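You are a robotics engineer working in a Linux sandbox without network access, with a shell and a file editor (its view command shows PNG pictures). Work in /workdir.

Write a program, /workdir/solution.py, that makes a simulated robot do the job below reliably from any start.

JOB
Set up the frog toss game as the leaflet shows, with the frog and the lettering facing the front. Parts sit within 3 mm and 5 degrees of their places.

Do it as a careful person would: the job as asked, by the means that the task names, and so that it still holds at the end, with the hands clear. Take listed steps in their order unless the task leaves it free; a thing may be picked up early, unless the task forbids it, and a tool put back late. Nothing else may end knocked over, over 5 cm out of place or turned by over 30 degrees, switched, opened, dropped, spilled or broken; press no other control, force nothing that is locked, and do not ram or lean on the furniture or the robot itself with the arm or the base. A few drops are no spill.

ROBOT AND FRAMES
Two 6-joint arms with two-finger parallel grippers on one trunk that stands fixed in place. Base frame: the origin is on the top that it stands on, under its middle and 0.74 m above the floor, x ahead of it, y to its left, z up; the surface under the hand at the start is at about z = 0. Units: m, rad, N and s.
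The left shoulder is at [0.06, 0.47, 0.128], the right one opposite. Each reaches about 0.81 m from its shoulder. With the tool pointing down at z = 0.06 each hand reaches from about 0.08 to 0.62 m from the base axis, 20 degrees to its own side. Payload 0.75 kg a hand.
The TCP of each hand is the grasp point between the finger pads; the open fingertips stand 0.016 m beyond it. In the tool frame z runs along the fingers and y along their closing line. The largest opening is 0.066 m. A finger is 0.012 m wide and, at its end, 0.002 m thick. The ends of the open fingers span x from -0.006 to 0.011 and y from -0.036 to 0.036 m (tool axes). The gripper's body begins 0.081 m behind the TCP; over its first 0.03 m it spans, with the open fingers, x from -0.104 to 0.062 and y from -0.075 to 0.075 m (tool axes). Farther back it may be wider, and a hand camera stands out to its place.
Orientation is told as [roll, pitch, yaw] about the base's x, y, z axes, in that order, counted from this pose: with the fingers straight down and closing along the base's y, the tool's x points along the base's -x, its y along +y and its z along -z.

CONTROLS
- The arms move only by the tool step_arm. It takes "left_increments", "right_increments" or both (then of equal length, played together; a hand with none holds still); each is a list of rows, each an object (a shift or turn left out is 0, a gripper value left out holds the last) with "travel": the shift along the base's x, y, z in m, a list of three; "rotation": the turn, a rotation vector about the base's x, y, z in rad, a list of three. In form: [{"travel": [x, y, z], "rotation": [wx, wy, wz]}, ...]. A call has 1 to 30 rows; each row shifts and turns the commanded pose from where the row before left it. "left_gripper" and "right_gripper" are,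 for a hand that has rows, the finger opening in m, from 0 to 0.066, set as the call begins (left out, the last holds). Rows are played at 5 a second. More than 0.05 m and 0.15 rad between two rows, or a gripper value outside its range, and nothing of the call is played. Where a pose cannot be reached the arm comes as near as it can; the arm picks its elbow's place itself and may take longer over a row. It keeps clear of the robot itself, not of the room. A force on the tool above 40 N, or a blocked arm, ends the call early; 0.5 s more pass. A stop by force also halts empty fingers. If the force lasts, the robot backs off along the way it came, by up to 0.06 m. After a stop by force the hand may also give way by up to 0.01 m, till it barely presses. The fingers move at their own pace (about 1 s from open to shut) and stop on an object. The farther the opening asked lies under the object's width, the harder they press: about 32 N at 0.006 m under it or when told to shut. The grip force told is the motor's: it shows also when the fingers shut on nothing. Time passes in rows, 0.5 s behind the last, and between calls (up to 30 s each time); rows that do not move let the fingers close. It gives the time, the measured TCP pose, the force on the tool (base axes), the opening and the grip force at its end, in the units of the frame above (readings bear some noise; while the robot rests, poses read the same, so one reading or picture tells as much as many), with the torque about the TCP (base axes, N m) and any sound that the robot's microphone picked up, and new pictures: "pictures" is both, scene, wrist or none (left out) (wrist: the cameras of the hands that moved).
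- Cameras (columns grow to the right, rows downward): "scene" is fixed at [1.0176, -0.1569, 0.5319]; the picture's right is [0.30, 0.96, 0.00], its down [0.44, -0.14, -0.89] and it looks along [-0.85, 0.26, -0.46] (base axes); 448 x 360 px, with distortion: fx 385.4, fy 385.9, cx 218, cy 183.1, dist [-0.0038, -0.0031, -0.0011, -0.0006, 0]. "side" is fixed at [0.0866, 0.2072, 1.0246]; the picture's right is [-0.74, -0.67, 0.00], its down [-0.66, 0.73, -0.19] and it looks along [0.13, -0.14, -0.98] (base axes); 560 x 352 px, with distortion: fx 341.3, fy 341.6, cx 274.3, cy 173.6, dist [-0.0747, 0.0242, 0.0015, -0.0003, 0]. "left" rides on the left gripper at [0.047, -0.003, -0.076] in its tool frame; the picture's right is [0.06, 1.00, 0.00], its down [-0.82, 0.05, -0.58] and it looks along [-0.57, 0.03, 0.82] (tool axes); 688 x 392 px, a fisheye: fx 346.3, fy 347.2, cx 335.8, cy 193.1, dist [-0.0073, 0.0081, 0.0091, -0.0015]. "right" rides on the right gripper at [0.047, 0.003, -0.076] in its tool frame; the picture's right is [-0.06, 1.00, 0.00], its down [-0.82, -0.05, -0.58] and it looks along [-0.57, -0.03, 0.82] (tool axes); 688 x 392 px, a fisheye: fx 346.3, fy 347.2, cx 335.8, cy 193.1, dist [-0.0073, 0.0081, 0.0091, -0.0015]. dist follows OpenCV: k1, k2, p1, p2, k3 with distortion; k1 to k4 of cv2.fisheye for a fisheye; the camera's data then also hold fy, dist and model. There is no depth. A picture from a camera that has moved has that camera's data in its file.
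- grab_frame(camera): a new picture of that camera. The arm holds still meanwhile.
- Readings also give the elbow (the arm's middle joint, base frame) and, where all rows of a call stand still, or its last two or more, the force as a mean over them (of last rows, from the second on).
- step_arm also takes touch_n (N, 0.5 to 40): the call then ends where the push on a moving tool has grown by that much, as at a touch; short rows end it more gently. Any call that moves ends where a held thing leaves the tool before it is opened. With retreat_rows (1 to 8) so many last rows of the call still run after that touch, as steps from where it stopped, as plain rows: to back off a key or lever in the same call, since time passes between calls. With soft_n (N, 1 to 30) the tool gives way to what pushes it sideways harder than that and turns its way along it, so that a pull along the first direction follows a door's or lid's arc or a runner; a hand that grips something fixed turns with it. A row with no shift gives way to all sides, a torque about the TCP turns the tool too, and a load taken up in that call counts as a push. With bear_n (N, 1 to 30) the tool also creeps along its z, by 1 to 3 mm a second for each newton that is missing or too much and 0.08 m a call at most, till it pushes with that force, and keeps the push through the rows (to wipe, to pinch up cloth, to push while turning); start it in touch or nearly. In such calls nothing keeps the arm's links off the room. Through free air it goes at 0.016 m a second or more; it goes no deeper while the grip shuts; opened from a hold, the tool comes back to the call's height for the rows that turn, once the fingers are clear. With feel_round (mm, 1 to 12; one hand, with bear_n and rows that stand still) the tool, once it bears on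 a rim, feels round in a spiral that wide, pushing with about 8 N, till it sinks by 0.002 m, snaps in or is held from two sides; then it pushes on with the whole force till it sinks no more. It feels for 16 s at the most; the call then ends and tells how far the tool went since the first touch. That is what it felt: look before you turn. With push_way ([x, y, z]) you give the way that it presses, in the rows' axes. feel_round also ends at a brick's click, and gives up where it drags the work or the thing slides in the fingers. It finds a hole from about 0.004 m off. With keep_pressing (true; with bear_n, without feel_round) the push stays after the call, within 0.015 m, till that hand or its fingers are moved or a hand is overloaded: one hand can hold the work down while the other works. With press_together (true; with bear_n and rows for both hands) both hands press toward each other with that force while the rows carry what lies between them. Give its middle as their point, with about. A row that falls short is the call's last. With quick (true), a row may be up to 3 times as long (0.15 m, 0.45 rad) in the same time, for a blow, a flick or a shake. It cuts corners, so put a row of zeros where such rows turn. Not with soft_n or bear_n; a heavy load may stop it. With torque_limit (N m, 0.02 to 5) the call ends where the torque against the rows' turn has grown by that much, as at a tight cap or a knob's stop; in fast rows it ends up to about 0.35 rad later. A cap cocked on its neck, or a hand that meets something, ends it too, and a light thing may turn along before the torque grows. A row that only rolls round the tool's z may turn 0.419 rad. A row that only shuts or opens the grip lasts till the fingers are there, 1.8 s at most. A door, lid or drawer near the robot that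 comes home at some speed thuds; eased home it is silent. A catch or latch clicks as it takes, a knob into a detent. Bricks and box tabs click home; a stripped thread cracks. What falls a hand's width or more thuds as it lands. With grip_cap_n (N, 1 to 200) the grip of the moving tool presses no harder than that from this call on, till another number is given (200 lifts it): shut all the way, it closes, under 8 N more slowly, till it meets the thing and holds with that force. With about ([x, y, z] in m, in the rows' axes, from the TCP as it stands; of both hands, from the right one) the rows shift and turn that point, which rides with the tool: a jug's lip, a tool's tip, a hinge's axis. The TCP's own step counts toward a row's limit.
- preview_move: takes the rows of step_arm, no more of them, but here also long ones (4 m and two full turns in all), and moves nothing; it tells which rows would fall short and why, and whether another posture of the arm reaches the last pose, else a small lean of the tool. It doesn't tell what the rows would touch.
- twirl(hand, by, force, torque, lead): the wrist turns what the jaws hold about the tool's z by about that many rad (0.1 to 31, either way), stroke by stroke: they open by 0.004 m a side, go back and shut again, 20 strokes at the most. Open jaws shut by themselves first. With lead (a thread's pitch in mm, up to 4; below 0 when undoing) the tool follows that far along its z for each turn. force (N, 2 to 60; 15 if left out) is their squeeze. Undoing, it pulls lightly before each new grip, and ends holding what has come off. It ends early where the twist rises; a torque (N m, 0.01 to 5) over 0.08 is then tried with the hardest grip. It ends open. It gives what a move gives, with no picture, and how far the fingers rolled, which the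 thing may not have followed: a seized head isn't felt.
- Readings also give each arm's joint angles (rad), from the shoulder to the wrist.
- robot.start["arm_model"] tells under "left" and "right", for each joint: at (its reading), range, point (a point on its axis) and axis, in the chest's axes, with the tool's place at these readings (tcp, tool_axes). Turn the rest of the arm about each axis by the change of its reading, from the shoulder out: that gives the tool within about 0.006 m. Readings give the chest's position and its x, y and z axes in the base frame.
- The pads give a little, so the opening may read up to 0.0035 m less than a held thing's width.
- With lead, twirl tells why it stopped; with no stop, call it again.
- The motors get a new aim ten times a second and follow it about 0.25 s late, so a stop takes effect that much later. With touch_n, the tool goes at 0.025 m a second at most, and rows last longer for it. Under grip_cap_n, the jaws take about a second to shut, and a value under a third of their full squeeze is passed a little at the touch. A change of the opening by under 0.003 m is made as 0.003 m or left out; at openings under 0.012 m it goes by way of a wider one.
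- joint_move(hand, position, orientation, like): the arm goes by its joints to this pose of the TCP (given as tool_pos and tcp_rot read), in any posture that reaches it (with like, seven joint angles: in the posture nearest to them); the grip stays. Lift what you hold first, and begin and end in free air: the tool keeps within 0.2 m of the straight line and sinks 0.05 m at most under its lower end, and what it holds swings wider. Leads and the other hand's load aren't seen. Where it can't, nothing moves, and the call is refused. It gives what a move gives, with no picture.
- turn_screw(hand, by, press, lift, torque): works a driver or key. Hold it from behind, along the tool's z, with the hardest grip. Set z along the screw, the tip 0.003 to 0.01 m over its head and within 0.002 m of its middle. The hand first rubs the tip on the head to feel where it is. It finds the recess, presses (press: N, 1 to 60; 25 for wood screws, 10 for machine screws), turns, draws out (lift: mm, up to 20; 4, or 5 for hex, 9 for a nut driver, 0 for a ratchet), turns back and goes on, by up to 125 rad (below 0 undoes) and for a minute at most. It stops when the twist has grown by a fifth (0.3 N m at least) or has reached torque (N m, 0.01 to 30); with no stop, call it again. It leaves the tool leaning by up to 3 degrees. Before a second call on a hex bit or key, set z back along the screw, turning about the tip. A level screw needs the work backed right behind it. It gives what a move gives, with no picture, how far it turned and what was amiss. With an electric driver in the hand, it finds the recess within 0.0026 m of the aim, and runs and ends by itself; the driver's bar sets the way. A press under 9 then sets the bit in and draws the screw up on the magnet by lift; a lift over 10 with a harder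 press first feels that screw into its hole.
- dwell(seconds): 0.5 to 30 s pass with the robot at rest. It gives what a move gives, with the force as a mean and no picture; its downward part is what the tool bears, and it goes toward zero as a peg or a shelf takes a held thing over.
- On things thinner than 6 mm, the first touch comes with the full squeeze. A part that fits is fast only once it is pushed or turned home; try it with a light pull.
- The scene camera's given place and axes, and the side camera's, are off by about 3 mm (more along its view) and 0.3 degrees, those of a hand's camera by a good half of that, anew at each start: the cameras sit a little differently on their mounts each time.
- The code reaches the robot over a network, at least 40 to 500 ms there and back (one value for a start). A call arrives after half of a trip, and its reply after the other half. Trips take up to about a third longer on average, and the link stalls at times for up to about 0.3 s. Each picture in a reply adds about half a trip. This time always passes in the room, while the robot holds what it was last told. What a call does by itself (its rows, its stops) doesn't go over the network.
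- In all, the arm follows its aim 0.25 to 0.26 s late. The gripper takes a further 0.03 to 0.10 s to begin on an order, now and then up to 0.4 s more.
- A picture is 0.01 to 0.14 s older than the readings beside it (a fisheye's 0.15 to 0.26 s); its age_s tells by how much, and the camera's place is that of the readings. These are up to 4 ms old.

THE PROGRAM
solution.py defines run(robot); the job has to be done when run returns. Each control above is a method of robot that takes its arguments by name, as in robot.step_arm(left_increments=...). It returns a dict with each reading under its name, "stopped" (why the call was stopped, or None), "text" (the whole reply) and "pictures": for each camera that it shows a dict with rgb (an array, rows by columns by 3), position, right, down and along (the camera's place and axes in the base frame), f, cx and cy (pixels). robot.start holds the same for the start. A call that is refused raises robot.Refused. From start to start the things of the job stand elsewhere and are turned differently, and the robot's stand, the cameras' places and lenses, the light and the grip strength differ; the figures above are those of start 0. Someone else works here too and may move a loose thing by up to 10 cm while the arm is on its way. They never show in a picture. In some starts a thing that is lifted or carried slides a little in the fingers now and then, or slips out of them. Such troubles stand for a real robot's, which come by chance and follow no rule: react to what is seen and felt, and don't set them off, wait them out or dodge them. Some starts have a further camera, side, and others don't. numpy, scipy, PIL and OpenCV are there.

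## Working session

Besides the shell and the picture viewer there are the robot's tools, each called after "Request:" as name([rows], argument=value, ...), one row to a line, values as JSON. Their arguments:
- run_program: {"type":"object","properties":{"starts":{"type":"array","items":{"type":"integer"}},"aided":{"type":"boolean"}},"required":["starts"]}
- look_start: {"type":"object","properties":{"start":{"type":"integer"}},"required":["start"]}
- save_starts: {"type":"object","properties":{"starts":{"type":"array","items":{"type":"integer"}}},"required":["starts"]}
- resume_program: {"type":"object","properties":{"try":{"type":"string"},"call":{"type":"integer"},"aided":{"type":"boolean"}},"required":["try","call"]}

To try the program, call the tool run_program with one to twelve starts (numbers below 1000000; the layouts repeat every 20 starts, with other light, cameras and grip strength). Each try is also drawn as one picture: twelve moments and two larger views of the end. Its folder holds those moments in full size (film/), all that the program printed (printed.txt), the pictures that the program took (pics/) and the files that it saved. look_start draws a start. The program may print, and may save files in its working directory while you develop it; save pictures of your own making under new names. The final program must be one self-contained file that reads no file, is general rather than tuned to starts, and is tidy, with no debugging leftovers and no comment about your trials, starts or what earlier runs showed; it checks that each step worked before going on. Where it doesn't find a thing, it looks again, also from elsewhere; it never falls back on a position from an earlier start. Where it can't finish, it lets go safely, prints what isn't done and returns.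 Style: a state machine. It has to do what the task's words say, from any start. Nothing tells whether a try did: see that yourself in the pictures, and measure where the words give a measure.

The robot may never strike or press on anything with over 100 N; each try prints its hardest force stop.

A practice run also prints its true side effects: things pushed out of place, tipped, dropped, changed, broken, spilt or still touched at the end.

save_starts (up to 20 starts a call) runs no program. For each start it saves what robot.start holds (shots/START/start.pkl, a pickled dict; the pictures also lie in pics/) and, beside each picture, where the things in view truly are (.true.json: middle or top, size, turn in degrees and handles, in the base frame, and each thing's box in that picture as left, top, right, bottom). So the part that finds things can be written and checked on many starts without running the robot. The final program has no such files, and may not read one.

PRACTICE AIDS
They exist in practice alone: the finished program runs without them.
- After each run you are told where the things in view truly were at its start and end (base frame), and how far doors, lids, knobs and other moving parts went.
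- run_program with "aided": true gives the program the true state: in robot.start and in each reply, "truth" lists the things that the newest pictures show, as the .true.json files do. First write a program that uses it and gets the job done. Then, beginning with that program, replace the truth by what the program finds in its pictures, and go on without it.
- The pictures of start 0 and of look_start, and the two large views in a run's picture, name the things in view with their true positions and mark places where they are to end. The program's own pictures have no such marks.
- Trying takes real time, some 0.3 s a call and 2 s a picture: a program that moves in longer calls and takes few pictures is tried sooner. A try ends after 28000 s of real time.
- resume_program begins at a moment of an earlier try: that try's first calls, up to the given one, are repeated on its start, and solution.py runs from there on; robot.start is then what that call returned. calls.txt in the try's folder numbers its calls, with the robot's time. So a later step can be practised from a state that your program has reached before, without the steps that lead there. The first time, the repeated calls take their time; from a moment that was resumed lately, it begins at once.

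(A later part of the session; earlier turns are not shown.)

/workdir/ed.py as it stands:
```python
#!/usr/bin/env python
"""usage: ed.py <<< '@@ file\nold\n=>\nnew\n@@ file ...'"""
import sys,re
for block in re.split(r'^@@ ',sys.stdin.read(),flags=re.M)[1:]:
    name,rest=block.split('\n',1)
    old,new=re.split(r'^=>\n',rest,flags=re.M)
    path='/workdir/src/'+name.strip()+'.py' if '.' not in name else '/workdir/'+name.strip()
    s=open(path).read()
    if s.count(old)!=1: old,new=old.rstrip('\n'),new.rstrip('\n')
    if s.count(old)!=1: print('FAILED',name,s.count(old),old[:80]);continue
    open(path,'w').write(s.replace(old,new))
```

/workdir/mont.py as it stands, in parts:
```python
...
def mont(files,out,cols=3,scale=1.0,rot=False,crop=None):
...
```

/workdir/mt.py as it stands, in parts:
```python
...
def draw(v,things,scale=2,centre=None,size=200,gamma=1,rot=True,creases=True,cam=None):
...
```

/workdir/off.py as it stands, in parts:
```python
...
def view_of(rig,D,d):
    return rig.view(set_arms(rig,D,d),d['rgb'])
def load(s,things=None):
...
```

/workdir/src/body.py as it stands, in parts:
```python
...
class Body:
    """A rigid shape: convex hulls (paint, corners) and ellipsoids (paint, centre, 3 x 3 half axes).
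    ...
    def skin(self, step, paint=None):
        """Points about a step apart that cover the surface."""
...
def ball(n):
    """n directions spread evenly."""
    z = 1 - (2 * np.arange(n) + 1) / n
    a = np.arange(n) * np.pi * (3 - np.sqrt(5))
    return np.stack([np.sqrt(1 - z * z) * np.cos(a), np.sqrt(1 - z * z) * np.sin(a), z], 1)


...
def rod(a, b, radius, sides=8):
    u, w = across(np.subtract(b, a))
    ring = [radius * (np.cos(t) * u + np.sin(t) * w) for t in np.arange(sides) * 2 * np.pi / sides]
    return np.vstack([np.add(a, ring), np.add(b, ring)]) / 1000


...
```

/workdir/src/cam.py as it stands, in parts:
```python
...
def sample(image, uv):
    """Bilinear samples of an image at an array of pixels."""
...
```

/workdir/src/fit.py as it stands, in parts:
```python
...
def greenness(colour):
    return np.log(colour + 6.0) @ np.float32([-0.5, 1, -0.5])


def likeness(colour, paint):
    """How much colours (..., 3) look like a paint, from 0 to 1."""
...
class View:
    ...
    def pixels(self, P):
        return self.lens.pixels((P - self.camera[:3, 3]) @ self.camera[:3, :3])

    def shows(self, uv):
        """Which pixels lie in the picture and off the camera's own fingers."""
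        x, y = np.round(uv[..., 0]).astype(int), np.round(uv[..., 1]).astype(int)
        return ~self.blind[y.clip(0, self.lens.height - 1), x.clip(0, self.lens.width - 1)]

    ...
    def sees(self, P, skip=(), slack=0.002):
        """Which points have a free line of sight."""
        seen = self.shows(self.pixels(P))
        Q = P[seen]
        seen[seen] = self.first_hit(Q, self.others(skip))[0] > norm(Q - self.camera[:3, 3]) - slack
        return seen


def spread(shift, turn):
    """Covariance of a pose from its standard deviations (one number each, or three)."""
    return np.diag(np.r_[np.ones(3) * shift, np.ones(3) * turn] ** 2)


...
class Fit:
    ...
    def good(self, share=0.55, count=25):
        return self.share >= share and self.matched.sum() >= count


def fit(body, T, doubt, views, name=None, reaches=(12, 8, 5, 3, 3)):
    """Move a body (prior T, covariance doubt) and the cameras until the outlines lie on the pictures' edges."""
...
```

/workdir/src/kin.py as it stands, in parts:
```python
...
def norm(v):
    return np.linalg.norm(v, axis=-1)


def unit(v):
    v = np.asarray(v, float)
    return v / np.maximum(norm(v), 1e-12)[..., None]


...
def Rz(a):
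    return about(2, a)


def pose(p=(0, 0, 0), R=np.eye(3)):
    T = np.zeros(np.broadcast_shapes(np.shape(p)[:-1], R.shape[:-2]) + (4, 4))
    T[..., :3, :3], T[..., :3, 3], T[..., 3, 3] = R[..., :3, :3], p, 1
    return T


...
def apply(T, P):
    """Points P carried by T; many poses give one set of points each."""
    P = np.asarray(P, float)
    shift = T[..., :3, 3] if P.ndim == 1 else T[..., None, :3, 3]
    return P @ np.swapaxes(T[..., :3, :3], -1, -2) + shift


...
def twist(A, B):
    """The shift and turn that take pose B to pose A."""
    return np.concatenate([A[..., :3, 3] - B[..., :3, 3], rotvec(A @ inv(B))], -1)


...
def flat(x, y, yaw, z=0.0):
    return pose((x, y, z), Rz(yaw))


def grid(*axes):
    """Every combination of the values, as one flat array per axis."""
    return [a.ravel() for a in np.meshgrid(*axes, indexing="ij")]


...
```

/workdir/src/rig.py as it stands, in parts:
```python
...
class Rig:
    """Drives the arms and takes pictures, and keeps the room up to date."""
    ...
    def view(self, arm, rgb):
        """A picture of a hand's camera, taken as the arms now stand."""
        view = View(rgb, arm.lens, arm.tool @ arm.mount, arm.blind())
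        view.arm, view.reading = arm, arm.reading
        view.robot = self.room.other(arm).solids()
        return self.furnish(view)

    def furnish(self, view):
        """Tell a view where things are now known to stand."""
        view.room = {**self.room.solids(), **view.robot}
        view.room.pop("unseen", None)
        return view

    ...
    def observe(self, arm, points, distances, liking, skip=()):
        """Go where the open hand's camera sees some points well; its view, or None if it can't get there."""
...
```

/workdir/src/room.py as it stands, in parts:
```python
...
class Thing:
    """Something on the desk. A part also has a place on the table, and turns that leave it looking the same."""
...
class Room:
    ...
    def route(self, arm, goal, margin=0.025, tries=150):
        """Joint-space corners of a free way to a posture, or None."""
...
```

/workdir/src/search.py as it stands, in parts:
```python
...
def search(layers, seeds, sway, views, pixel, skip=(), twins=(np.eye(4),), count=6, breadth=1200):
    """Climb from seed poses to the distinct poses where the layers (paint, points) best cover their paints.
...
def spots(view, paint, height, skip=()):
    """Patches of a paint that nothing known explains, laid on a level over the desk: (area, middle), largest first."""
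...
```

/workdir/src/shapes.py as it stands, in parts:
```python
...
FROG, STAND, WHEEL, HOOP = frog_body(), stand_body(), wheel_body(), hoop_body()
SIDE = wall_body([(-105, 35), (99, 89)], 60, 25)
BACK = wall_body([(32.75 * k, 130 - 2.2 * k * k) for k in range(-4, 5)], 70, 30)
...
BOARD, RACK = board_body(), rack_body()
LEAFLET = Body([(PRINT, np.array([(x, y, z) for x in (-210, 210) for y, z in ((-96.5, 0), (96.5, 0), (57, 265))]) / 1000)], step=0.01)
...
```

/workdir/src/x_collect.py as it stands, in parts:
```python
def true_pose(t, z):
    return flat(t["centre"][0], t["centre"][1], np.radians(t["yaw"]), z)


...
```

Request:
run_program(starts=[3,9,10,11,12,13,14,15,16,17,18,19], aided=true)

```text
start 3: the program ran to its end; ended at 158 s after 37 calls; force stops 0; side effects: none; picture: runs/014_start3/film.png
truly, at the start (base frame, m): game table middle [0.33, 0.042, 0.031], turned -91.0 degrees; back wall middle [0.372, 0.364, 0.083], turned -6.0 degrees; side wall middle [0.364, 0.314, 0.062], turned -6.0 degrees; side wall middle [0.359, 0.264, 0.062], turned -6.0 degrees; brass frog middle [0.421, -0.144, 0.036], turned 175.0 degrees; hoop middle [0.411, -0.282, 0.038], turned -95.0 degrees; hoop middle [0.326, -0.274, 0.038], turned -95.0 degrees; mill stand middle [0.328, -0.189, 0.041], turned -95.0 degrees; mill wheel middle [0.235, -0.224, 0.023], turned 157.0 degrees; target board middle [0.325, -0.231, 0.015], turned -95.0 degrees; wall board middle [0.367, 0.314, 0.021], turned -96.0 degrees; frog game leaflet middle [0.659, 0.072, 0.133], turned -87.0 degrees
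truly, at the end (base frame, m): game table middle [0.33, 0.042, 0.031], turned -91.0 degrees; back wall middle [0.372, 0.364, 0.083], turned -6.0 degrees; side wall middle [0.364, 0.314, 0.062], turned -6.0 degrees; side wall middle [0.359, 0.264, 0.062], turned -6.0 degrees; brass frog middle [0.421, -0.144, 0.036], turned 175.0 degrees; hoop middle [0.411, -0.282, 0.038], turned -95.0 degrees; hoop middle [0.326, -0.274, 0.038], turned -95.0 degrees; mill stand middle [0.328, -0.189, 0.041], turned -95.0 degrees; mill wheel middle [0.235, -0.224, 0.023], turned 157.0 degrees; target board middle [0.325, -0.231, 0.015], turned -95.0 degrees; wall board middle [0.367, 0.314, 0.021], turned -96.0 degrees; frog game leaflet middle [0.659, 0.072, 0.133], turned -87.0 degrees
time 92.6 cpu 12.353810674 pictures 12 sightings 12 places 1 cost 62.47117432490296
table error [6.6 4.2 0.  0.  0.  5.9]
time 157.7 cpu 16.746424612 pictures 29

start 9: the program ran to its end; ended at 173 s after 38 calls; force stops 0; side effects: none; picture: runs/014_start9/film.png
truly, at the start (base frame, m): game table middle [0.207, 0.049, 0.031], turned -80.0 degrees; back wall middle [0.274, 0.352, 0.083], turned -1.0 degrees; side wall middle [0.27, 0.302, 0.062], turned -1.0 degrees; side wall middle [0.269, 0.252, 0.062], turned -1.0 degrees; brass frog middle [0.352, -0.227, 0.047], turned -93.0 degrees; hoop middle [0.349, -0.312, 0.038], turned -93.0 degrees; hoop middle [0.264, -0.307, 0.038], turned -93.0 degrees; mill stand middle [0.264, -0.222, 0.041], turned -93.0 degrees; mill wheel middle [0.172, -0.258, 0.023], turned -137.0 degrees; target board middle [0.262, -0.264, 0.015], turned -93.0 degrees; frog game leaflet middle [0.574, 0.001, 0.133], turned -89.0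 degrees; wall board middle [0.273, 0.302, 0.021], turned -91.0 degrees
truly, at the end (base frame, m): game table middle [0.207, 0.049, 0.031], turned -80.0 degrees; back wall middle [0.274, 0.352, 0.083], turned -1.0 degrees; side wall middle [0.27, 0.302, 0.062], turned -1.0 degrees; side wall middle [0.269, 0.252, 0.062], turned -1.0 degrees; brass frog middle [0.352, -0.227, 0.047], turned -93.0 degrees; hoop middle [0.349, -0.312, 0.038], turned -93.0 degrees; hoop middle [0.264, -0.307, 0.038], turned -93.0 degrees; mill stand middle [0.264, -0.222, 0.041], turned -93.0 degrees; mill wheel middle [0.172, -0.258, 0.023], turned -137.0 degrees; wall board middle [0.273, 0.302, 0.021], turned -91.0 degrees; target board middle [0.262, -0.264, 0.015], turned -93.0 degrees; frog game leaflet middle [0.574, 0.001, 0.133], turned -89.0 degrees
time 102.7 cpu 13.726631097 pictures 12 sightings 12 places 1 cost 57.40408965457715
table error [-0.5  3.6  0.   0.   0.  10.8]
time 173.2 cpu 18.886656595 pictures 29

start 10: the program ran to its end; ended at 170 s after 36 calls; force stops 0; side effects: none; picture: runs/014_start10/film.png
truly, at the start (base frame, m): game table middle [0.35, 0.048, 0.031], turned -85.0 degrees; back wall middle [0.311, 0.349, 0.083], turned -2.0 degrees; side wall middle [0.307, 0.299, 0.062], turned -2.0 degrees; side wall middle [0.305, 0.249, 0.062], turned -2.0 degrees; brass frog middle [0.443, -0.155, 0.036], turned -94.0 degrees; hoop middle [0.405, -0.296, 0.038], turned -88.0 degrees; hoop middle [0.32, -0.299, 0.038], turned -88.0 degrees; mill stand middle [0.267, -0.129, 0.02], turned -1.0 degrees; mill wheel middle [0.224, -0.26, 0.023], turned 120.0 degrees; target board middle [0.313, -0.256, 0.015], turned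 -88.0 degrees; wall board middle [0.31, 0.299, 0.021], turned -92.0 degrees; frog game leaflet middle [0.613, 0.032, 0.133], turned -90.0 degrees
truly, at the end (base frame, m): game table middle [0.35, 0.048, 0.031], turned -85.0 degrees; back wall middle [0.311, 0.349, 0.083], turned -2.0 degrees; side wall middle [0.307, 0.299, 0.062], turned -2.0 degrees; side wall middle [0.305, 0.249, 0.062], turned -2.0 degrees; brass frog middle [0.443, -0.155, 0.036], turned -94.0 degrees; hoop middle [0.405, -0.296, 0.038], turned -88.0 degrees; hoop middle [0.32, -0.299, 0.038], turned -88.0 degrees; mill stand middle [0.267, -0.129, 0.02], turned -1.0 degrees; mill wheel middle [0.224, -0.26, 0.023], turned 120.0 degrees; target board middle [0.313, -0.256, 0.015], turned -88.0 degrees; wall board middle [0.31, 0.299, 0.021], turned -92.0 degrees; frog game leaflet middle [0.613, 0.032, 0.133], turned -90.0 degrees
time 92.2 cpu 12.773269516 pictures 12 sightings 12 places 1 cost 46.254820760321344
table error [-1.1 -1.2  0.   0.   0.  -1.6]
time 169.4 cpu 17.650004256 pictures 29

start 11: the program ran to its end; ended at 146 s after 36 calls; force stops 0; side effects: none; picture: runs/014_start11/film.png
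truly, at the start (base frame, m): game table middle [0.375, 0.031, 0.031], turned -70.0 degrees; back wall middle [0.362, 0.363, 0.083], turned -5.0 degrees; side wall middle [0.355, 0.314, 0.062], turned -5.0 degrees; side wall middle [0.351, 0.264, 0.062], turned -5.0 degrees; brass frog middle [0.532, -0.244, 0.024], turned 76.0 degrees; hoop middle [0.438, -0.308, 0.038], turned -92.0 degrees; hoop middle [0.353, -0.306, 0.038], turned -92.0 degrees; mill stand middle [0.35, -0.22, 0.041], turned -92.0 degrees; mill wheel middle [0.259, -0.26, 0.023], turned 163.0 degrees; target board middle [0.349, -0.262, 0.015], turned -92.0 degrees; wall board middle [0.358, 0.313, 0.021], turned -95.0 degrees; frog game leaflet middle [0.665, 0.101, 0.133], turned -92.0 degrees
truly, at the end (base frame, m): game table middle [0.375, 0.031, 0.031], turned -70.0 degrees; back wall middle [0.362, 0.363, 0.083], turned -5.0 degrees; side wall middle [0.355, 0.314, 0.062], turned -5.0 degrees; side wall middle [0.351, 0.264, 0.062], turned -5.0 degrees; brass frog middle [0.532, -0.244, 0.024], turned 76.0 degrees; hoop middle [0.438, -0.308, 0.038], turned -92.0 degrees; hoop middle [0.353, -0.306, 0.038], turned -92.0 degrees; mill stand middle [0.35, -0.22, 0.041], turned -92.0 degrees; mill wheel middle [0.259, -0.26, 0.023], turned 163.0 degrees; target board middle [0.349, -0.262, 0.015], turned -92.0 degrees; wall board middle [0.358, 0.313, 0.021], turned -95.0 degrees; frog game leaflet middle [0.665, 0.101, 0.133], turned -92.0 degrees
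time 80.3 cpu 12.566889666 pictures 12 sightings 12 places 1 cost 44.35196907978287
table error [ 0.1 -2.2  0.   0.   0.  -8.3]
time 145.6 cpu 17.566201658 pictures 29

start 12: the program ran to its end; ended at 160 s after 37 calls; force stops 0; side effects: none; picture: runs/014_start12/film.png
truly, at the start (base frame, m): game table middle [0.282, 0.004, 0.031], turned -172.0 degrees; back wall middle [0.332, 0.295, 0.083], turned 1.0 degrees; side wall middle [0.33, 0.245, 0.062], turned 1.0 degrees; side wall middle [0.331, 0.195, 0.062], turned 1.0 degrees; brass frog middle [0.439, -0.151, 0.021], turned 96.0 degrees; hoop middle [0.397, -0.33, 0.038], turned -91.0 degrees; hoop middle [0.312, -0.328, 0.038], turned -91.0 degrees; mill stand middle [0.283, -0.15, 0.02], turned -171.0 degrees; mill wheel middle [0.218, -0.283, 0.023], turned 119.0 degrees; target board middle [0.308, -0.285, 0.015], turned -91.0 degrees; wall board middle [0.333, 0.245, 0.021], turned -89.0 degrees; frog game leaflet middle [0.62, 0.023, 0.133], turned -89.0 degrees
truly, at the end (base frame, m): game table middle [0.282, 0.004, 0.031], turned -172.0 degrees; back wall middle [0.332, 0.295, 0.083], turned 1.0 degrees; side wall middle [0.33, 0.245, 0.062], turned 1.0 degrees; side wall middle [0.331, 0.195, 0.062], turned 1.0 degrees; brass frog middle [0.439, -0.151, 0.021], turned 96.0 degrees; hoop middle [0.397, -0.33, 0.038], turned -91.0 degrees; hoop middle [0.312, -0.328, 0.038], turned -91.0 degrees; mill stand middle [0.283, -0.15, 0.02], turned -171.0 degrees; mill wheel middle [0.218, -0.283, 0.023], turned 119.0 degrees; target board middle [0.308, -0.285, 0.015], turned -91.0 degrees; wall board middle [0.333, 0.245, 0.021], turned -89.0 degrees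; frog game leaflet middle [0.62, 0.023, 0.133], turned -89.0 degrees
time 82.5 cpu 13.239199053 pictures 12 sightings 12 places 1 cost 201.96408899272438
table error [-5.9  2.4  0.   0.   0.   5.1]
time 160.3 cpu 17.897735526 pictures 29

start 13: the program ran to its end; ended at 159 s after 37 calls; force stops 0; side effects: none; picture: runs/014_start13/film.png
truly, at the start (base frame, m): game table middle [0.268, 0.054, 0.031], turned 82.0 degrees; back wall middle [0.28, 0.363, 0.083], turned 0.0 degrees; side wall middle [0.277, 0.313, 0.062], turned 0.0 degrees; side wall middle [0.277, 0.263, 0.062], turned 0.0 degrees; brass frog middle [0.336, -0.241, 0.047], turned -96.0 degrees; hoop middle [0.328, -0.326, 0.038], turned -96.0 degrees; hoop middle [0.244, -0.316, 0.038], turned -96.0 degrees; mill stand middle [0.236, -0.204, 0.04], turned 158.0 degrees; mill wheel middle [0.154, -0.263, 0.023], turned -137.0 degrees; target board middle [0.244, -0.273, 0.015], turned -96.0 degrees; frog game leaflet middle [0.562, 0.076, 0.133], turned -92.0 degrees; wall board middle [0.28, 0.313, 0.021], turned -90.0 degrees
truly, at the end (base frame, m): game table middle [0.268, 0.054, 0.031], turned 82.0 degrees; back wall middle [0.28, 0.363, 0.083], turned 0.0 degrees; side wall middle [0.277, 0.313, 0.062], turned 0.0 degrees; side wall middle [0.277, 0.263, 0.062], turned 0.0 degrees; brass frog middle [0.336, -0.241, 0.047], turned -96.0 degrees; hoop middle [0.328, -0.326, 0.038], turned -96.0 degrees; hoop middle [0.244, -0.316, 0.038], turned -96.0 degrees; mill stand middle [0.236, -0.204, 0.04], turned 158.0 degrees; mill wheel middle [0.154, -0.263, 0.023], turned -137.0 degrees; target board middle [0.244, -0.273, 0.015], turned -96.0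 degrees; wall board middle [0.28, 0.313, 0.021], turned -90.0 degrees; frog game leaflet middle [0.562, 0.076, 0.133], turned -92.0 degrees
time 83.9 cpu 13.128004196 pictures 12 sightings 12 places 1 cost 55.190325239393665
table error [1.5 1.3 0.  0.  0.  2.8]
time 158.7 cpu 18.113813258 pictures 29

start 14: the program ran to its end; ended at 160 s after 38 calls; force stops 0; side effects: none; picture: runs/014_start14/film.png
truly, at the start (base frame, m): game table middle [0.359, 0.064, 0.031], turned 91.0 degrees; back wall middle [0.373, 0.364, 0.083], turned -7.0 degrees; side wall middle [0.363, 0.315, 0.062], turned -7.0 degrees; side wall middle [0.357, 0.265, 0.062], turned -7.0 degrees; brass frog middle [0.491, -0.141, 0.036], turned 61.0 degrees; hoop middle [0.457, -0.284, 0.038], turned -90.0 degrees; hoop middle [0.372, -0.283, 0.038], turned -90.0 degrees; mill stand middle [0.306, -0.143, 0.034], turned -78.0 degrees; mill wheel middle [0.277, -0.24, 0.023], turned 132.0 degrees; wall board middle [0.366, 0.315, 0.021], turned -97.0 degrees; target board middle [0.367, -0.24, 0.015], turned -90.0 degrees; frog game leaflet middle [0.662, 0.041, 0.133], turned -88.0 degrees
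truly, at the end (base frame, m): game table middle [0.359, 0.064, 0.031], turned 91.0 degrees; back wall middle [0.373, 0.364, 0.083], turned -7.0 degrees; side wall middle [0.363, 0.315, 0.062], turned -7.0 degrees; side wall middle [0.357, 0.265, 0.062], turned -7.0 degrees; brass frog middle [0.491, -0.141, 0.036], turned 61.0 degrees; hoop middle [0.457, -0.284, 0.038], turned -90.0 degrees; hoop middle [0.372, -0.283, 0.038], turned -90.0 degrees; mill stand middle [0.306, -0.143, 0.034], turned -78.0 degrees; mill wheel middle [0.277, -0.24, 0.023], turned 132.0 degrees; target board middle [0.367, -0.24, 0.015], turned -90.0 degrees; wall board middle [0.366, 0.315, 0.021], turned -97.0 degrees; frog game leaflet middle [0.662, 0.041, 0.133], turned -88.0 degrees
time 87.5 cpu 12.175905616 pictures 12 sightings 12 places 1 cost 68.31332989457373
table error [-0.9  0.8  0.   0.   0.  -2.4]
time 159.7 cpu 17.053025704 pictures 29

start 15: the program ran to its end; ended at 144 s after 34 calls; force stops 0; side effects: none; picture: runs/014_start15/film.png
truly, at the start (base frame, m): game table middle [0.257, 0.1, 0.031], turned 176.0 degrees; back wall middle [0.328, 0.409, 0.083], turned 2.0 degrees; side wall middle [0.327, 0.359, 0.062], turned 2.0 degrees; side wall middle [0.328, 0.309, 0.062], turned 2.0 degrees; brass frog middle [0.483, -0.179, 0.021], turned 173.0 degrees; hoop middle [0.366, -0.26, 0.038], turned -99.0 degrees; hoop middle [0.282, -0.246, 0.038], turned -99.0 degrees; mill stand middle [0.29, -0.162, 0.041], turned -99.0 degrees; mill wheel middle [0.195, -0.189, 0.023], turned 159.0 degrees; target board middle [0.283, -0.203, 0.015], turned -99.0 degrees; frog game leaflet middle [0.602, 0.183, 0.133], turned -87.0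 degrees; wall board middle [0.33, 0.359, 0.021], turned -88.0 degrees
truly, at the end (base frame, m): game table middle [0.257, 0.1, 0.031], turned 176.0 degrees; back wall middle [0.328, 0.409, 0.083], turned 2.0 degrees; side wall middle [0.327, 0.359, 0.062], turned 2.0 degrees; side wall middle [0.328, 0.309, 0.062], turned 2.0 degrees; brass frog middle [0.483, -0.179, 0.021], turned 173.0 degrees; hoop middle [0.366, -0.26, 0.038], turned -99.0 degrees; hoop middle [0.282, -0.246, 0.038], turned -99.0 degrees; mill stand middle [0.29, -0.162, 0.041], turned -99.0 degrees; mill wheel middle [0.195, -0.189, 0.023], turned 159.0 degrees; target board middle [0.283, -0.203, 0.015], turned -99.0 degrees; wall board middle [0.33, 0.359, 0.021], turned -88.0 degrees; frog game leaflet middle [0.602, 0.183, 0.133], turned -87.0 degrees
time 77.1 cpu 12.694580953 pictures 12 sightings 12 places 1 cost 57.1619388176978
table error [-0.5 -1.2  0.   0.   0.   1.9]
time 143.8 cpu 17.303302489 pictures 29

start 16: the program ran to its end; ended at 163 s after 35 calls; force stops 0; side effects: none; picture: runs/014_start16/film.png
truly, at the start (base frame, m): game table middle [0.263, 0.115, 0.031], turned -85.0 degrees; back wall middle [0.342, 0.408, 0.083], turned 0.0 degrees; side wall middle [0.339, 0.358, 0.062], turned 0.0 degrees; side wall middle [0.339, 0.308, 0.062], turned 0.0 degrees; brass frog middle [0.368, -0.057, 0.021], turned 109.0 degrees; hoop middle [0.394, -0.254, 0.038], turned -92.0 degrees; hoop middle [0.309, -0.25, 0.038], turned -92.0 degrees; mill stand middle [0.305, -0.142, 0.041], turned -103.0 degrees; mill wheel middle [0.216, -0.203, 0.023], turned -141.0 degrees; target board middle [0.306, -0.207, 0.015], turned -92.0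 degrees; wall board middle [0.342, 0.358, 0.021], turned -90.0 degrees; frog game leaflet middle [0.6, 0.09, 0.133], turned -90.0 degrees
truly, at the end (base frame, m): game table middle [0.263, 0.115, 0.031], turned -85.0 degrees; back wall middle [0.342, 0.408, 0.083], turned 0.0 degrees; side wall middle [0.339, 0.358, 0.062], turned 0.0 degrees; side wall middle [0.339, 0.308, 0.062], turned 0.0 degrees; brass frog middle [0.368, -0.057, 0.021], turned 109.0 degrees; hoop middle [0.394, -0.254, 0.038], turned -92.0 degrees; hoop middle [0.309, -0.25, 0.038], turned -92.0 degrees; mill stand middle [0.305, -0.142, 0.041], turned -103.0 degrees; mill wheel middle [0.267, -0.239, 0.023], turned -18.0 degrees; target board middle [0.306, -0.207, 0.015], turned -92.0 degrees; wall board middle [0.342, 0.358, 0.021], turned -90.0 degrees; frog game leaflet middle [0.6, 0.09, 0.133], turned -90.0 degrees
time 90.7 cpu 12.18489596 pictures 12 sightings 12 places 1 cost 44.76217357316444
table error [ 1.8 -0.   0.   0.   0.  -3.5]
time 163.0 cpu 16.920916387 pictures 29

start 17: the program ran to its end; ended at 144 s after 34 calls; force stops 0; side effects: none; picture: runs/014_start17/film.png
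truly, at the start (base frame, m): game table middle [0.335, 0.04, 0.031], turned -144.0 degrees; back wall middle [0.372, 0.363, 0.083], turned -1.0 degrees; side wall middle [0.369, 0.313, 0.062], turned -1.0 degrees; side wall middle [0.368, 0.263, 0.062], turned -1.0 degrees; brass frog middle [0.44, -0.227, 0.047], turned -95.0 degrees; hoop middle [0.435, -0.312, 0.038], turned -95.0 degrees; hoop middle [0.35, -0.305, 0.038], turned -95.0 degrees; mill stand middle [0.353, -0.219, 0.041], turned -95.0 degrees; mill wheel middle [0.259, -0.254, 0.023], turned -138.0 degrees; target board middle [0.349, -0.261, 0.015], turned -95.0 degrees; wall board middle [0.372, 0.313, 0.021], turned -91.0 degrees; frog game leaflet middle [0.656, 0.002, 0.133], turned -92.0 degrees
truly, at the end (base frame, m): game table middle [0.335, 0.04, 0.031], turned -144.0 degrees; back wall middle [0.372, 0.363, 0.083], turned -1.0 degrees; side wall middle [0.369, 0.313, 0.062], turned -1.0 degrees; side wall middle [0.368, 0.263, 0.062], turned -1.0 degrees; brass frog middle [0.44, -0.227, 0.047], turned -95.0 degrees; hoop middle [0.435, -0.312, 0.038], turned -95.0 degrees; hoop middle [0.35, -0.305, 0.038], turned -95.0 degrees; mill stand middle [0.353, -0.219, 0.041], turned -95.0 degrees; mill wheel middle [0.259, -0.254, 0.023], turned -138.0 degrees; target board middle [0.349, -0.261, 0.015], turned -95.0 degrees; wall board middle [0.372, 0.313, 0.021], turned -91.0 degrees; frog game leaflet middle [0.656, 0.002, 0.133], turned -92.0 degrees
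time 77.8 cpu 12.837687815 pictures 12 sightings 12 places 1 cost 44.69711296221226
table error [-3.  -1.9  0.   0.   0.  -5.4]
time 144.3 cpu 17.560560477 pictures 29

start 18: the program ran to its end; ended at 165 s after 37 calls; force stops 0; side effects: none; picture: runs/014_start18/film.png
truly, at the start (base frame, m): game table middle [0.288, 0.102, 0.031], turned -91.0 degrees; back wall middle [0.315, 0.412, 0.083], turned 1.0 degrees; side wall middle [0.313, 0.362, 0.062], turned 1.0 degrees; side wall middle [0.314, 0.312, 0.062], turned 1.0 degrees; brass frog middle [0.45, -0.047, 0.022], turned -22.0 degrees; hoop middle [0.365, -0.237, 0.038], turned -83.0 degrees; hoop middle [0.28, -0.248, 0.038], turned -83.0 degrees; mill stand middle [0.225, -0.095, 0.028], turned -2.0 degrees; mill wheel middle [0.181, -0.217, 0.023], turned 145.0 degrees; target board middle [0.27, -0.206, 0.015], turned -83.0 degrees; frog game leaflet middle [0.594, 0.179, 0.133], turned -85.0 degrees; wall board middle [0.316, 0.362, 0.021], turned -89.0 degrees
truly, at the end (base frame, m): game table middle [0.288, 0.102, 0.031], turned -91.0 degrees; back wall middle [0.315, 0.412, 0.083], turned 1.0 degrees; side wall middle [0.313, 0.362, 0.062], turned 1.0 degrees; side wall middle [0.314, 0.312, 0.062], turned 1.0 degrees; brass frog middle [0.45, -0.047, 0.022], turned -22.0 degrees; hoop middle [0.365, -0.237, 0.038], turned -83.0 degrees; hoop middle [0.28, -0.248, 0.038], turned -83.0 degrees; mill stand middle [0.225, -0.095, 0.028], turned -2.0 degrees; mill wheel middle [0.181, -0.217, 0.023], turned 145.0 degrees; target board middle [0.27, -0.206, 0.015], turned -83.0 degrees; wall board middle [0.316, 0.362, 0.021], turned -89.0 degrees;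 frog game leaflet middle [0.594, 0.179, 0.133], turned -85.0 degrees
time 97.9 cpu 12.791413854 pictures 12 sightings 12 places 1 cost 49.865255915891446
table error [  5.1  -2.9   0.    0.    0.  -11.6]
time 164.4 cpu 17.228004353 pictures 29

start 19: the program ran to its end; ended at 168 s after 36 calls; force stops 0; side effects: none; picture: runs/014_start19/film.png
truly, at the start (base frame, m): game table middle [0.243, 0.069, 0.031], turned -87.0 degrees; back wall middle [0.288, 0.361, 0.083], turned -2.0 degrees; side wall middle [0.283, 0.311, 0.062], turned -2.0 degrees; side wall middle [0.281, 0.261, 0.062], turned -2.0 degrees; brass frog middle [0.313, -0.202, 0.047], turned -88.0 degrees; hoop middle [0.318, -0.287, 0.038], turned -88.0 degrees; hoop middle [0.233, -0.29, 0.038], turned -88.0 degrees; mill stand middle [0.2, -0.111, 0.02], turned -1.0 degrees; mill wheel middle [0.136, -0.25, 0.023], turned -135.0 degrees; target board middle [0.226, -0.247, 0.015], turned -88.0 degrees; frog game leaflet middle [0.57, 0.002, 0.133], turned -90.0 degrees; wall board middle [0.286, 0.311, 0.021], turned -92.0 degrees
truly, at the end (base frame, m): game table middle [0.243, 0.069, 0.031], turned -87.0 degrees; back wall middle [0.288, 0.361, 0.083], turned -2.0 degrees; side wall middle [0.283, 0.311, 0.062], turned -2.0 degrees; side wall middle [0.281, 0.261, 0.062], turned -2.0 degrees; brass frog middle [0.313, -0.202, 0.047], turned -88.0 degrees; hoop middle [0.318, -0.287, 0.038], turned -88.0 degrees; hoop middle [0.233, -0.29, 0.038], turned -88.0 degrees; mill stand middle [0.2, -0.111, 0.02], turned -1.0 degrees; mill wheel middle [0.136, -0.25, 0.023], turned -135.0 degrees; target board middle [0.226, -0.247, 0.015], turned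 -88.0 degrees; wall board middle [0.286, 0.311, 0.021], turned -92.0 degrees; frog game leaflet middle [0.57, 0.002, 0.133], turned -90.0 degrees
time 93.0 cpu 12.981421935 pictures 12 sightings 12 places 1 cost 70.44807460758723
table error [  5.4  -3.1   0.    0.    0.  -12.9]
time 167.9 cpu 17.84857513 pictures 29
```

```bash
cd /workdir
export OMP_NUM_THREADS=1; (python off.py 0 11 & python off.py 11 20; wait) | cut -c1-60 | sort -n | tr '\n' ';'
cat > l1.py <<'EOF'
from off import *
ims=[]
a=np.array([0,-.0965,0]);up=unit([0,57+96.5,265])
u,w=np.meshgrid(np.arange(-230,230)/1000,np.arange(325,-20,-1)/1000)
P=a+u[...,None]*[1,0,0]+w[...,None]*up
for s in (0,3,5,9,11,14):
    D,rig=load(s);T=D['fix']@true_pose(D['log'][-1]['truth']['frog game leaflet'][0],0)
    d=[d for d in D['log'] if d['tag']=='over'][3];v=view_of(rig,D,d)
    ims.append(np.ascontiguousarray(sample(v.rgb,v.pixels(apply(T,P.reshape(-1,3))).reshape(P.shape[:2]+(2,)))[...,::-1]).astype(np.uint8))
mont(ims,'v/a.png',cols=3)
EOF
python l1.py
```

```text
0 [np.float64(61.81165697656398), 12, 1] [-4.9  2.   0.   0.;1 [np.float64(58.65144025682547), 12, 1] [3.8 1.  0.  0.  0.;2 [np.float64(63.60803277757862), 12, 1] [6.8 0.3 0.  0.  0.;3 [np.float64(59.400109742852656), 12, 1] [6.5 4.1 0.  0.  0;4 [np.float64(57.481192617879984), 12, 1] [-2.7  0.6  0.   0;5 [np.float64(72.86511668597237), 13, 1] [-1.  -1.6  0.   0.;6 [np.float64(51.36943382080745), 12, 1] [-1.9  1.4  0.   0.;7 [np.float64(58.42658130427039), 12, 1] [ 3.4  3.9  0.   0.;8 [np.float64(50.85029983395132), 12, 1] [-0.7  2.3  0.   0.;9 [np.float64(57.96215732399161), 12, 1] [-0.6  3.6  0.   0.;10 [np.float64(46.927755449132796), 12, 1] [-1.2 -1.3  0.   ;11 [np.float64(44.447753851099485), 12, 1] [ 0.  -2.2  0.   ;12 [np.float64(202.1569922806099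), 12, 1] [-6.   2.3  0.   0;13 [np.float64(50.341708344648985), 12, 1] [1.5 1.3 0.  0.  ;14 [np.float64(67.89857906054239), 12, 1] [-0.9  0.8  0.   0;15 [np.float64(70.7497335690134), 12, 1] [-0.7 -1.2  0.   0.;16 [np.float64(43.385010560020575), 12, 1] [ 1.7 -0.   0.   ;17 [np.float64(46.166000796486024), 12, 1] [-3.  -1.9  0.   ;18 [np.float64(49.99675858833023), 12, 1] [  5.1  -2.7   0. ;19 [np.float64(70.57720498627405), 12, 1] [  5.3  -3.1   0. ;
```

View /workdir/v/a.png

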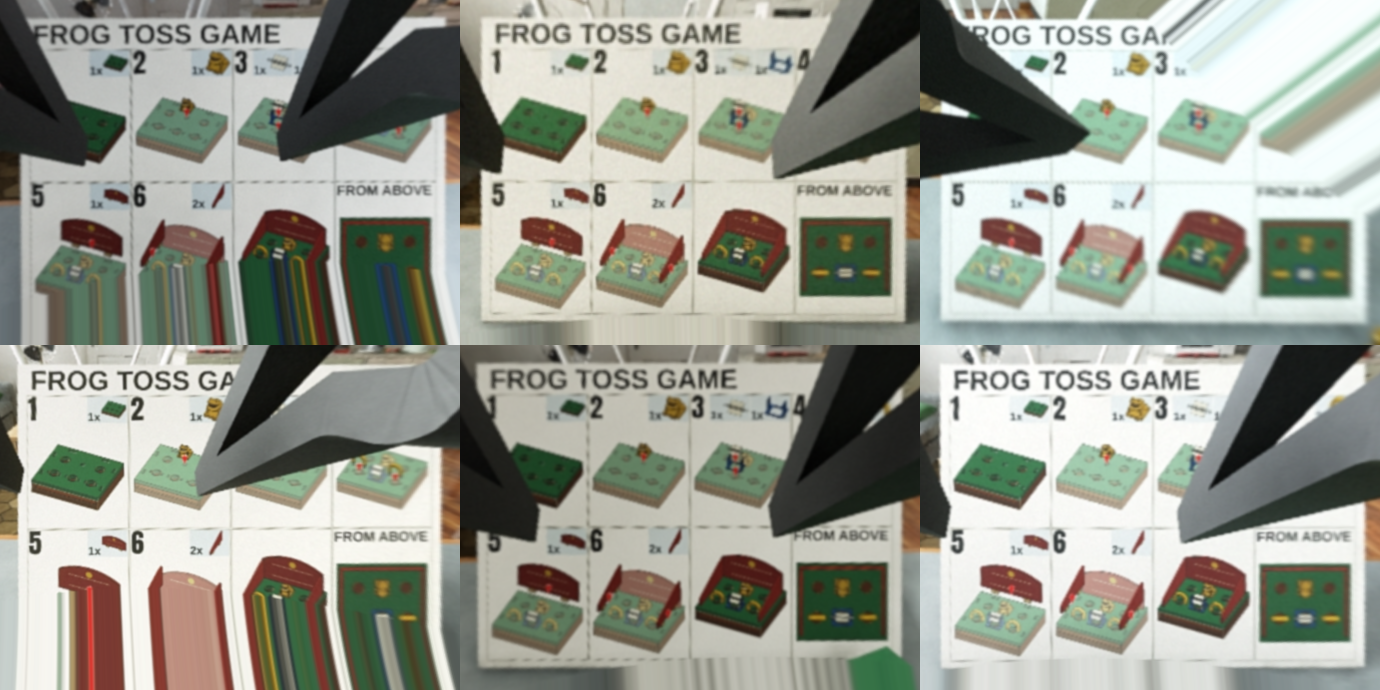

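```bash
cd /workdir && cat > w1.py <<'EOF'
from off import *
ims=[]
for s in range(20):
    D,rig=load(s)
    ds=[d for d in D['log'] if d['tag']=='over'][:1]+[d for d in D['log'] if d['tag']=='mill wheel']
    for d in ds:
        v=view_of(rig,D,d);c=apply(D['fix'],d['truth']['mill wheel'][0]['centre'])
        sz=75 if d['tag']=='over' else 150
        im=draw(v,[],scale=1 if sz==150 else 2,centre=c,size=sz);cv2.putText(im,str(s),(3,12),0,.45,(0,0,255),1);ims.append(im)
mont(ims,'v/a.png',cols=9)
EOF
python w1.py
```

```text
(no output)
```

View /workdir/v/a.png

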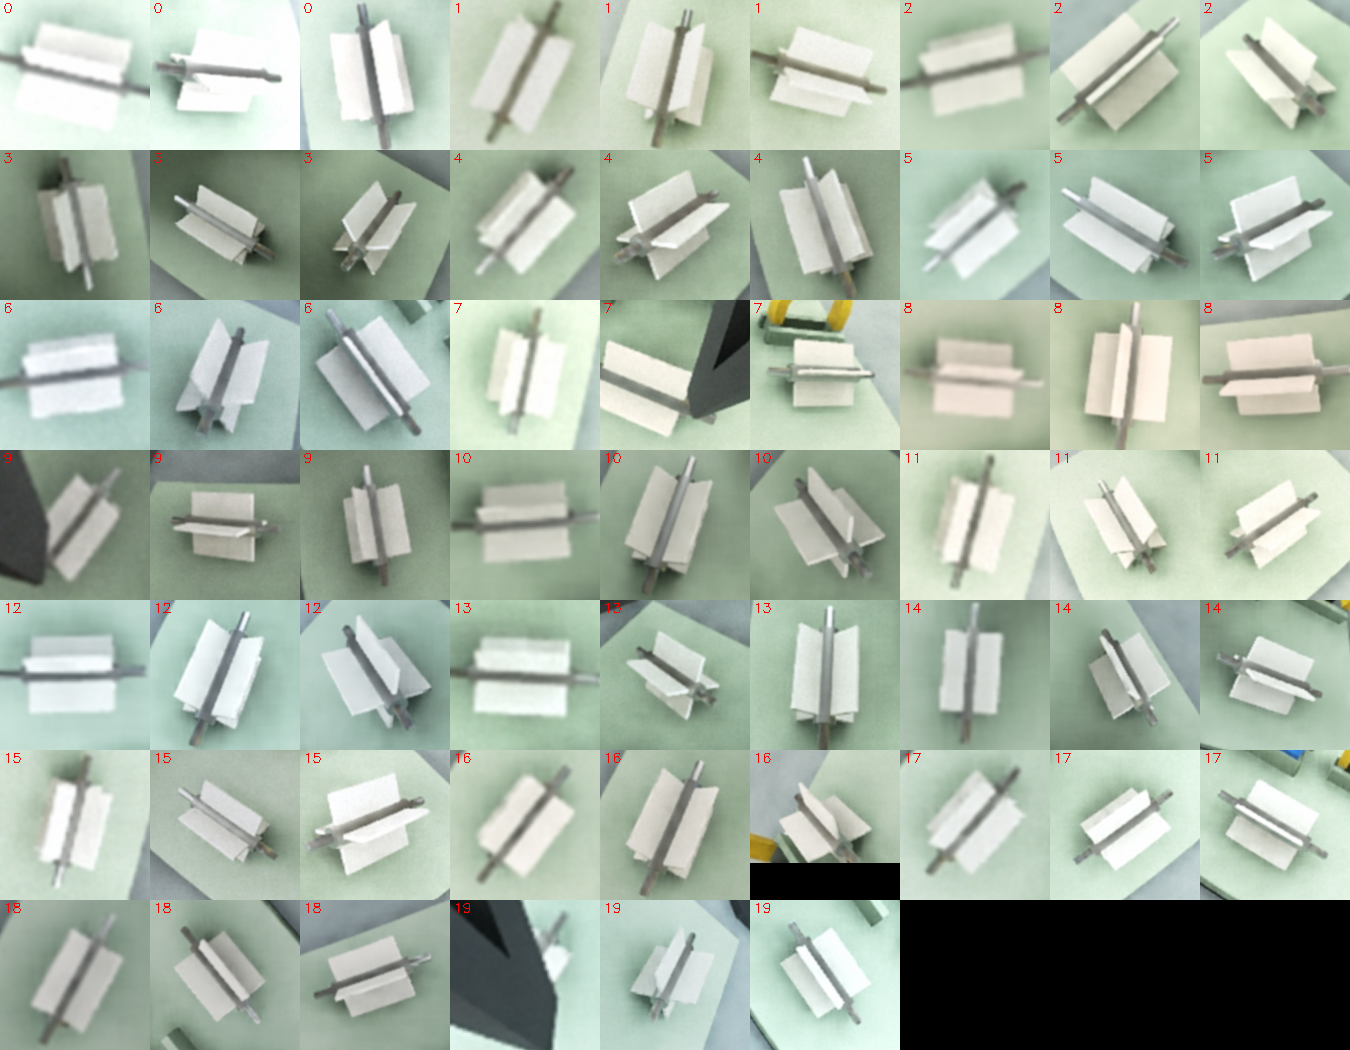

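```bash
cd /workdir && ./ed.py <<'EOF'
@@ body
PLAIN, GREEN, RED, BLUE, YELLOW, WHITE, MINT, DARK, PRINT = range(9)
=>
PLAIN, GREEN, RED, BLUE, YELLOW, WHITE, STEEL, MINT, DARK, PRINT = range(10)
@@ fit
    elif paint == MINT:
        v = np.minimum(np.log(g / b) / 0.1, 1) * np.minimum(np.log(g / r) / 0.04, (0.45 - np.log(g / r)) / 0.15).clip(0, 1)
    elif paint == DARK:
        v = np.log(170 / np.maximum(np.maximum(r, g), b)) / 0.8
    else:
        v = np.log(np.minimum(np.minimum(r, g), b) / 260) / 1.2 + 1
    return np.clip(v, 0, 1)
=>
    else:
        v = np.log(170 / np.maximum(np.maximum(r, g), b)) / 0.8
    return np.clip(v, 0, 1)


def likeness_map(image, paint, pixel):
    """The same for a picture with pixels of a size in m; white and steel are told by their surroundings."""
    def shape(picture, how, size):
        return cv2.morphologyEx(picture, how, np.ones((int(size / pixel) | 1,) * 2))

    light = np.log(image.min(-1) + 10)
    if paint == STEEL:
        return np.clip(shape(light, cv2.MORPH_BLACKHAT, 0.014) / 0.45, 0, 1)
    if paint == WHITE:
        pale = [shape(shape(picture, cv2.MORPH_CLOSE, 0.012), cv2.MORPH_TOPHAT, 0.055) for picture in (light, -greenness(image))]
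        return np.clip(pale[0] / 0.4 + pale[1] / 0.1, 0, 1)
    return likeness(image, paint)
@@ fit
    if paint == WHITE:
        lighter = np.log((inside.min(-1) + 10) / (outside.min(-1) + 10)) / 0.2
        return np.clip(np.maximum(lighter, (greenness(outside) - greenness(inside)) / 0.05), 0, 1)
=>
    if paint in (WHITE, STEEL, MINT):
        lighter = np.log((inside.min(-1) + 10) / (outside.min(-1) + 10)) / 0.2
        greener = (greenness(inside) - greenness(outside)) / 0.05
        return np.clip(np.maximum(-lighter if paint == STEEL else lighter, greener if paint == MINT else -greener), 0, 1)
@@ search
        evidence = (likeness(sample(view.rgb, uv), paint) - 0.4) * view.shows(uv)
=>
        evidence = (likeness_map(sample(view.rgb, uv), paint, pixel / 2) - 0.4) * view.shows(uv)
@@ search
    mask = (likeness(sample(view.rgb, uv), paint) > 0.5) & view.shows(uv)
=>
    mask = (likeness_map(sample(view.rgb, uv).reshape(len(x), len(y), 3), paint, step).ravel() > 0.5) & view.shows(uv)
@@ shapes
[(PLAIN, rod((-23, 0, 0), (23, 0, 0), 4.5, 12)), (PLAIN, rod((-36, 0, 0), (36, 0, 0), 2.4, 12))])
=>
[(STEEL, rod((-23, 0, 0), (23, 0, 0), 4.5, 12)), (STEEL, rod((-36, 0, 0), (36, 0, 0), 2.4, 12))])
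@@ shapes
UNSEEN = 
=>
def leaflet_pictures():
    """The green and the red of the leaflet's pictures, as points on its face."""
    u, w = grid(np.arange(-200, 200, 5), np.arange(0, 260, 5))
    P = (np.outer(u, (1, 0, 0)) + np.outer(w, (0, 0.5, 0.866)) + (0, -96.5, 0)) / 1000

    def ovals(*rows):
        return np.any([np.hypot((u - a) / c, (w - b) / d) < 1 for a, b, c, d in rows], axis=0)

    green = ovals(*[(a, 202, 38, 22) for a in (-147, -48, 53, 154)], (-150, 50, 36, 20), (-48, 50, 34, 20),
                  (52, 67, 30, 16), (156, 67, 44, 38))
    return [(GREEN, P[green]), (RED, P[ovals((-135, 93, 30, 12), (60, 99, 30, 14))])]


UNSEEN = 
EOF
cat > s1.py <<'EOF'
from off import *
import sys,time
def best_views(views,P,count,skip=()):
    rated=[v.sees(P,skip).mean()/(0.15+norm(v.camera[:3,3]-P.mean(0))) for v in views]
    return [views[k] for k in np.argsort(rated)[::-1][:count] if rated[k]>0.3]
def planar(xs,ys,yaws,z=0):
    x,y,a=grid(xs,ys,yaws);return pose(np.stack([x,y,0*x+z],1),Rz(a))
def joined(pieces):
    return Body([(p,apply(T,c)) for b,T in pieces for p,c in b.hulls],step=.004)
WALLS=[(BACK,flat(-.05,0,np.pi/2,.026)),(SIDE,flat(0,0,np.pi/2,.026)),(SIDE,flat(.05,0,np.pi/2,.026))]
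HOOPS=[(HOOP,flat(.0425,y,0,.023)) for y in (.005,.09)]
def allspots(views,paint,z):
    S=sorted([s for v in views for s in spots(v,paint,z)],key=lambda s:-s[0]);out=[]
    for a,p in S:
        for o in out:
            if norm(o[1]-p)<.04: o[0]+=a;break
        else: out.append([a,p])
    return sorted(out,key=lambda s:-s[0])
if __name__=='__main__':
  for s in range(int(sys.argv[1]),int(sys.argv[2])):
    D,rig=load(s);tr=D['log'][0]['truth']|D['log'][-1]['truth'];room=rig.room
    views=[view_of(rig,D,d) for d in D['log'] if d['tag'] in('cal','over')]
    t0=time.time();G=D['fix']@true_pose(tr['frog game leaflet'][0],0)
    vs=best_views(views,np.stack(grid([.55,.62],np.linspace(-.15,.3,6),[.06,.16]),1),4)
    T,sc=search(leaflet_pictures(),planar(np.arange(.48,.8,.03),np.arange(-.25,.4,.03),np.radians(np.arange(-130,-49,10))),np.array([.015,.015,0,0,0,.08]),vs,.008,count=3)
    out=f'{s:2d} leaf {(sc*1e4).round()} {(twist(T[0],G)[[0,1,5]]*1e3).round()} {time.time()-t0:.1f}s'
    room.things['leaflet']=Thing('leaflet',LEAFLET);room.things['leaflet'].T=T[0]
    for name,body,members,paint,z,px in (('wall board',RACK,WALLS,RED,.07,.008),('target board',BOARD,HOOPS,YELLOW,.045,.004)):
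        t0=time.time()
        for v in views: rig.furnish(v)
        G=D['fix']@true_pose(tr[name][0],0);P=np.vstack([apply(M,b.skin(px,paint)) for b,M in members]);whole=joined([(body,np.eye(4))]+members)
        for a,p in allspots(views,paint,z)[:3]:
            vs=best_views(views,p+ball(20)*[.07,.07,.02],4);r=np.arange(-.06,.061,.02)
            T,sc=search([(paint,P)],planar(p[0]+r,p[1]+r,np.arange(24)*np.pi/12)@pose(-P.mean(0)*[1,1,0]),np.array([.012,.012,0,0,0,.13]),vs,px)
            Fs=[fit(whole,t,spread([.01,.01,.001],[.005,.005,.1]),vs) for t in T];F=max(Fs,key=lambda F:F.share)
            out+=f' | {name[:4]} {[round(float(f.share),2) for f in Fs[:4]]} {(twist(F.T,G)[[0,1,2,5]]*1e3).round()}'
            if F.good(.5): break
        room.things[name]=Thing(name,whole);room.things[name].T=F.T;out+=f' {time.time()-t0:.1f}s'
    print(out,flush=True)
EOF
export OMP_NUM_THREADS=1; (python s1.py 0 10 & python s1.py 10 20; wait) 2>&1 | sort -n
```

```text
         ~~~~~~^^^^^^^^^^^^^^^^^^^^^^^^^^^^^^^^^^^^^^^^^^^^^^^^^^^^^^^^^^^^^^^^^^^^^^^^^^^^^^^^^^^^^^^^^^^^^^^^^^^^^^^^^^^^^^^^^^^^^^^^^
         ~~~~~~^^^^^^^^^^^^^^^^^^^^^^^^^^^^^^^^^^^^^^^^^^^^^^^^^^^^^^^^^^^^^^^^^^^^^^^^^^^^^^^^^^^^^^^^^^^^^^^^^^^^^^^^^^^^^^^^^^^^^^^^^
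    T,sc=search([(paint,P)],planar(p[0]+r,p[1]+r,np.arange(24)*np.pi/12)@pose(-P.mean(0)*[1,1,0]),np.array([.012,.012,0,0,0,.13]),vs,px)
    T,sc=search([(paint,P)],planar(p[0]+r,p[1]+r,np.arange(24)*np.pi/12)@pose(-P.mean(0)*[1,1,0]),np.array([.012,.012,0,0,0,.13]),vs,px)
  File "/workdir/s1.py", line 34, in <module>
  File "/workdir/s1.py", line 34, in <module>
  File "<string>", line 220, in search
  File "<string>", line 220, in search
Traceback (most recent call last):
Traceback (most recent call last):
TypeError: 'int' object is not subscriptable
TypeError: 'int' object is not subscriptable
10 leaf [-2. -3. -4.] [ 128. -232.  906.] 1.1s | wall [0.8, 0.18, 0.12, 0.46] [-1.  2. -2. -4.] 1.5s | targ [0.21, 0.19, 0.18, 0.17] [  83.   89.   -0. 1702.] | targ [0.09, 0.13, 0.03, 0.1] [ -97.  674.    0. 1496.] | targ [0.08, 0.28, 0.2, 0.21] [   51.   252.    -1. -3095.] 2.1s
11 leaf [ 0. -3. -3.] [-3.  5. -8.] 1.0s | wall [0.82, 0.16, 0.21, 0.14] [-1.  1. -1. 11.] 1.4s | targ [0.2, 0.13, 0.14, 0.21] [ 119.  -60.    0. 1571.] | targ [0.12, 0.38, 0.09, 0.23] [  28.  634.    0. 1528.] | targ [0.21, 0.19, 0.21, 0.24] [ 287. -349.   -0. 3055.] 2.2s
12 leaf [23. -5. -7.] [ -4.   2. -18.] 1.0s | wall [0.81, 0.42, 0.21, 0.12] [ 2.  1. -2. -0.] 1.4s | targ [0.12, 0.15, 0.21, 0.09] [  66.   53.   -1. 1353.] | targ [0.0, 0.0, 0.02, 0.06] [   30.   562.    -0. -3116.] | targ [0.0, 0.0, 0.0, 0.0] [  63.  556.   -0. 3129.] 1.7s
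13 leaf [ 1. -2. -6.] [-3.  4. 11.] 1.2s | wall [0.78, 0.18, 0.26, 0.27] [-0.  1. -1. -2.] 1.5s | targ [0.21, 0.21, 0.08, 0.11] [ -54.  646.    0. 1673.] | targ [0.86, 0.31, 0.31, 0.18] [ 0. -1. -0. -6.] 1.5s
14 leaf [ 0. -1. -1.] [-179. -313.  855.] 1.0s | wall [0.69, 0.2, 0.17, 0.18] [ 1.  1. -3. -1.] 1.5s | targ [0.16, 0.43, 0.0, 0.0] [  -5.  617.    0. 1443.] | targ [0.23, 0.22, 0.19, 0.06] [ 24. 419.  -1. 556.] | targ [0.07, 0.12, 0.1, 0.18] [   26.   347.    -1. -3128.] 1.8s
15 leaf [ 0. -2. -4.] [ -93. -480.  810.] 1.1s | wall [0.84, 0.19, 0.16, 0.53] [-3.  1. -1. -6.] 1.5s | targ [0.21, 0.27, 0.16, 0.19] [ 141. -385.    0. 3113.] | targ [0.16, 0.17, 0.17, 0.23] [  524.   -87.    -0. -2977.] | targ [0.23, 0.18, 0.17, 0.17] [-38. 391.  -0. 124.] 2.4s
```

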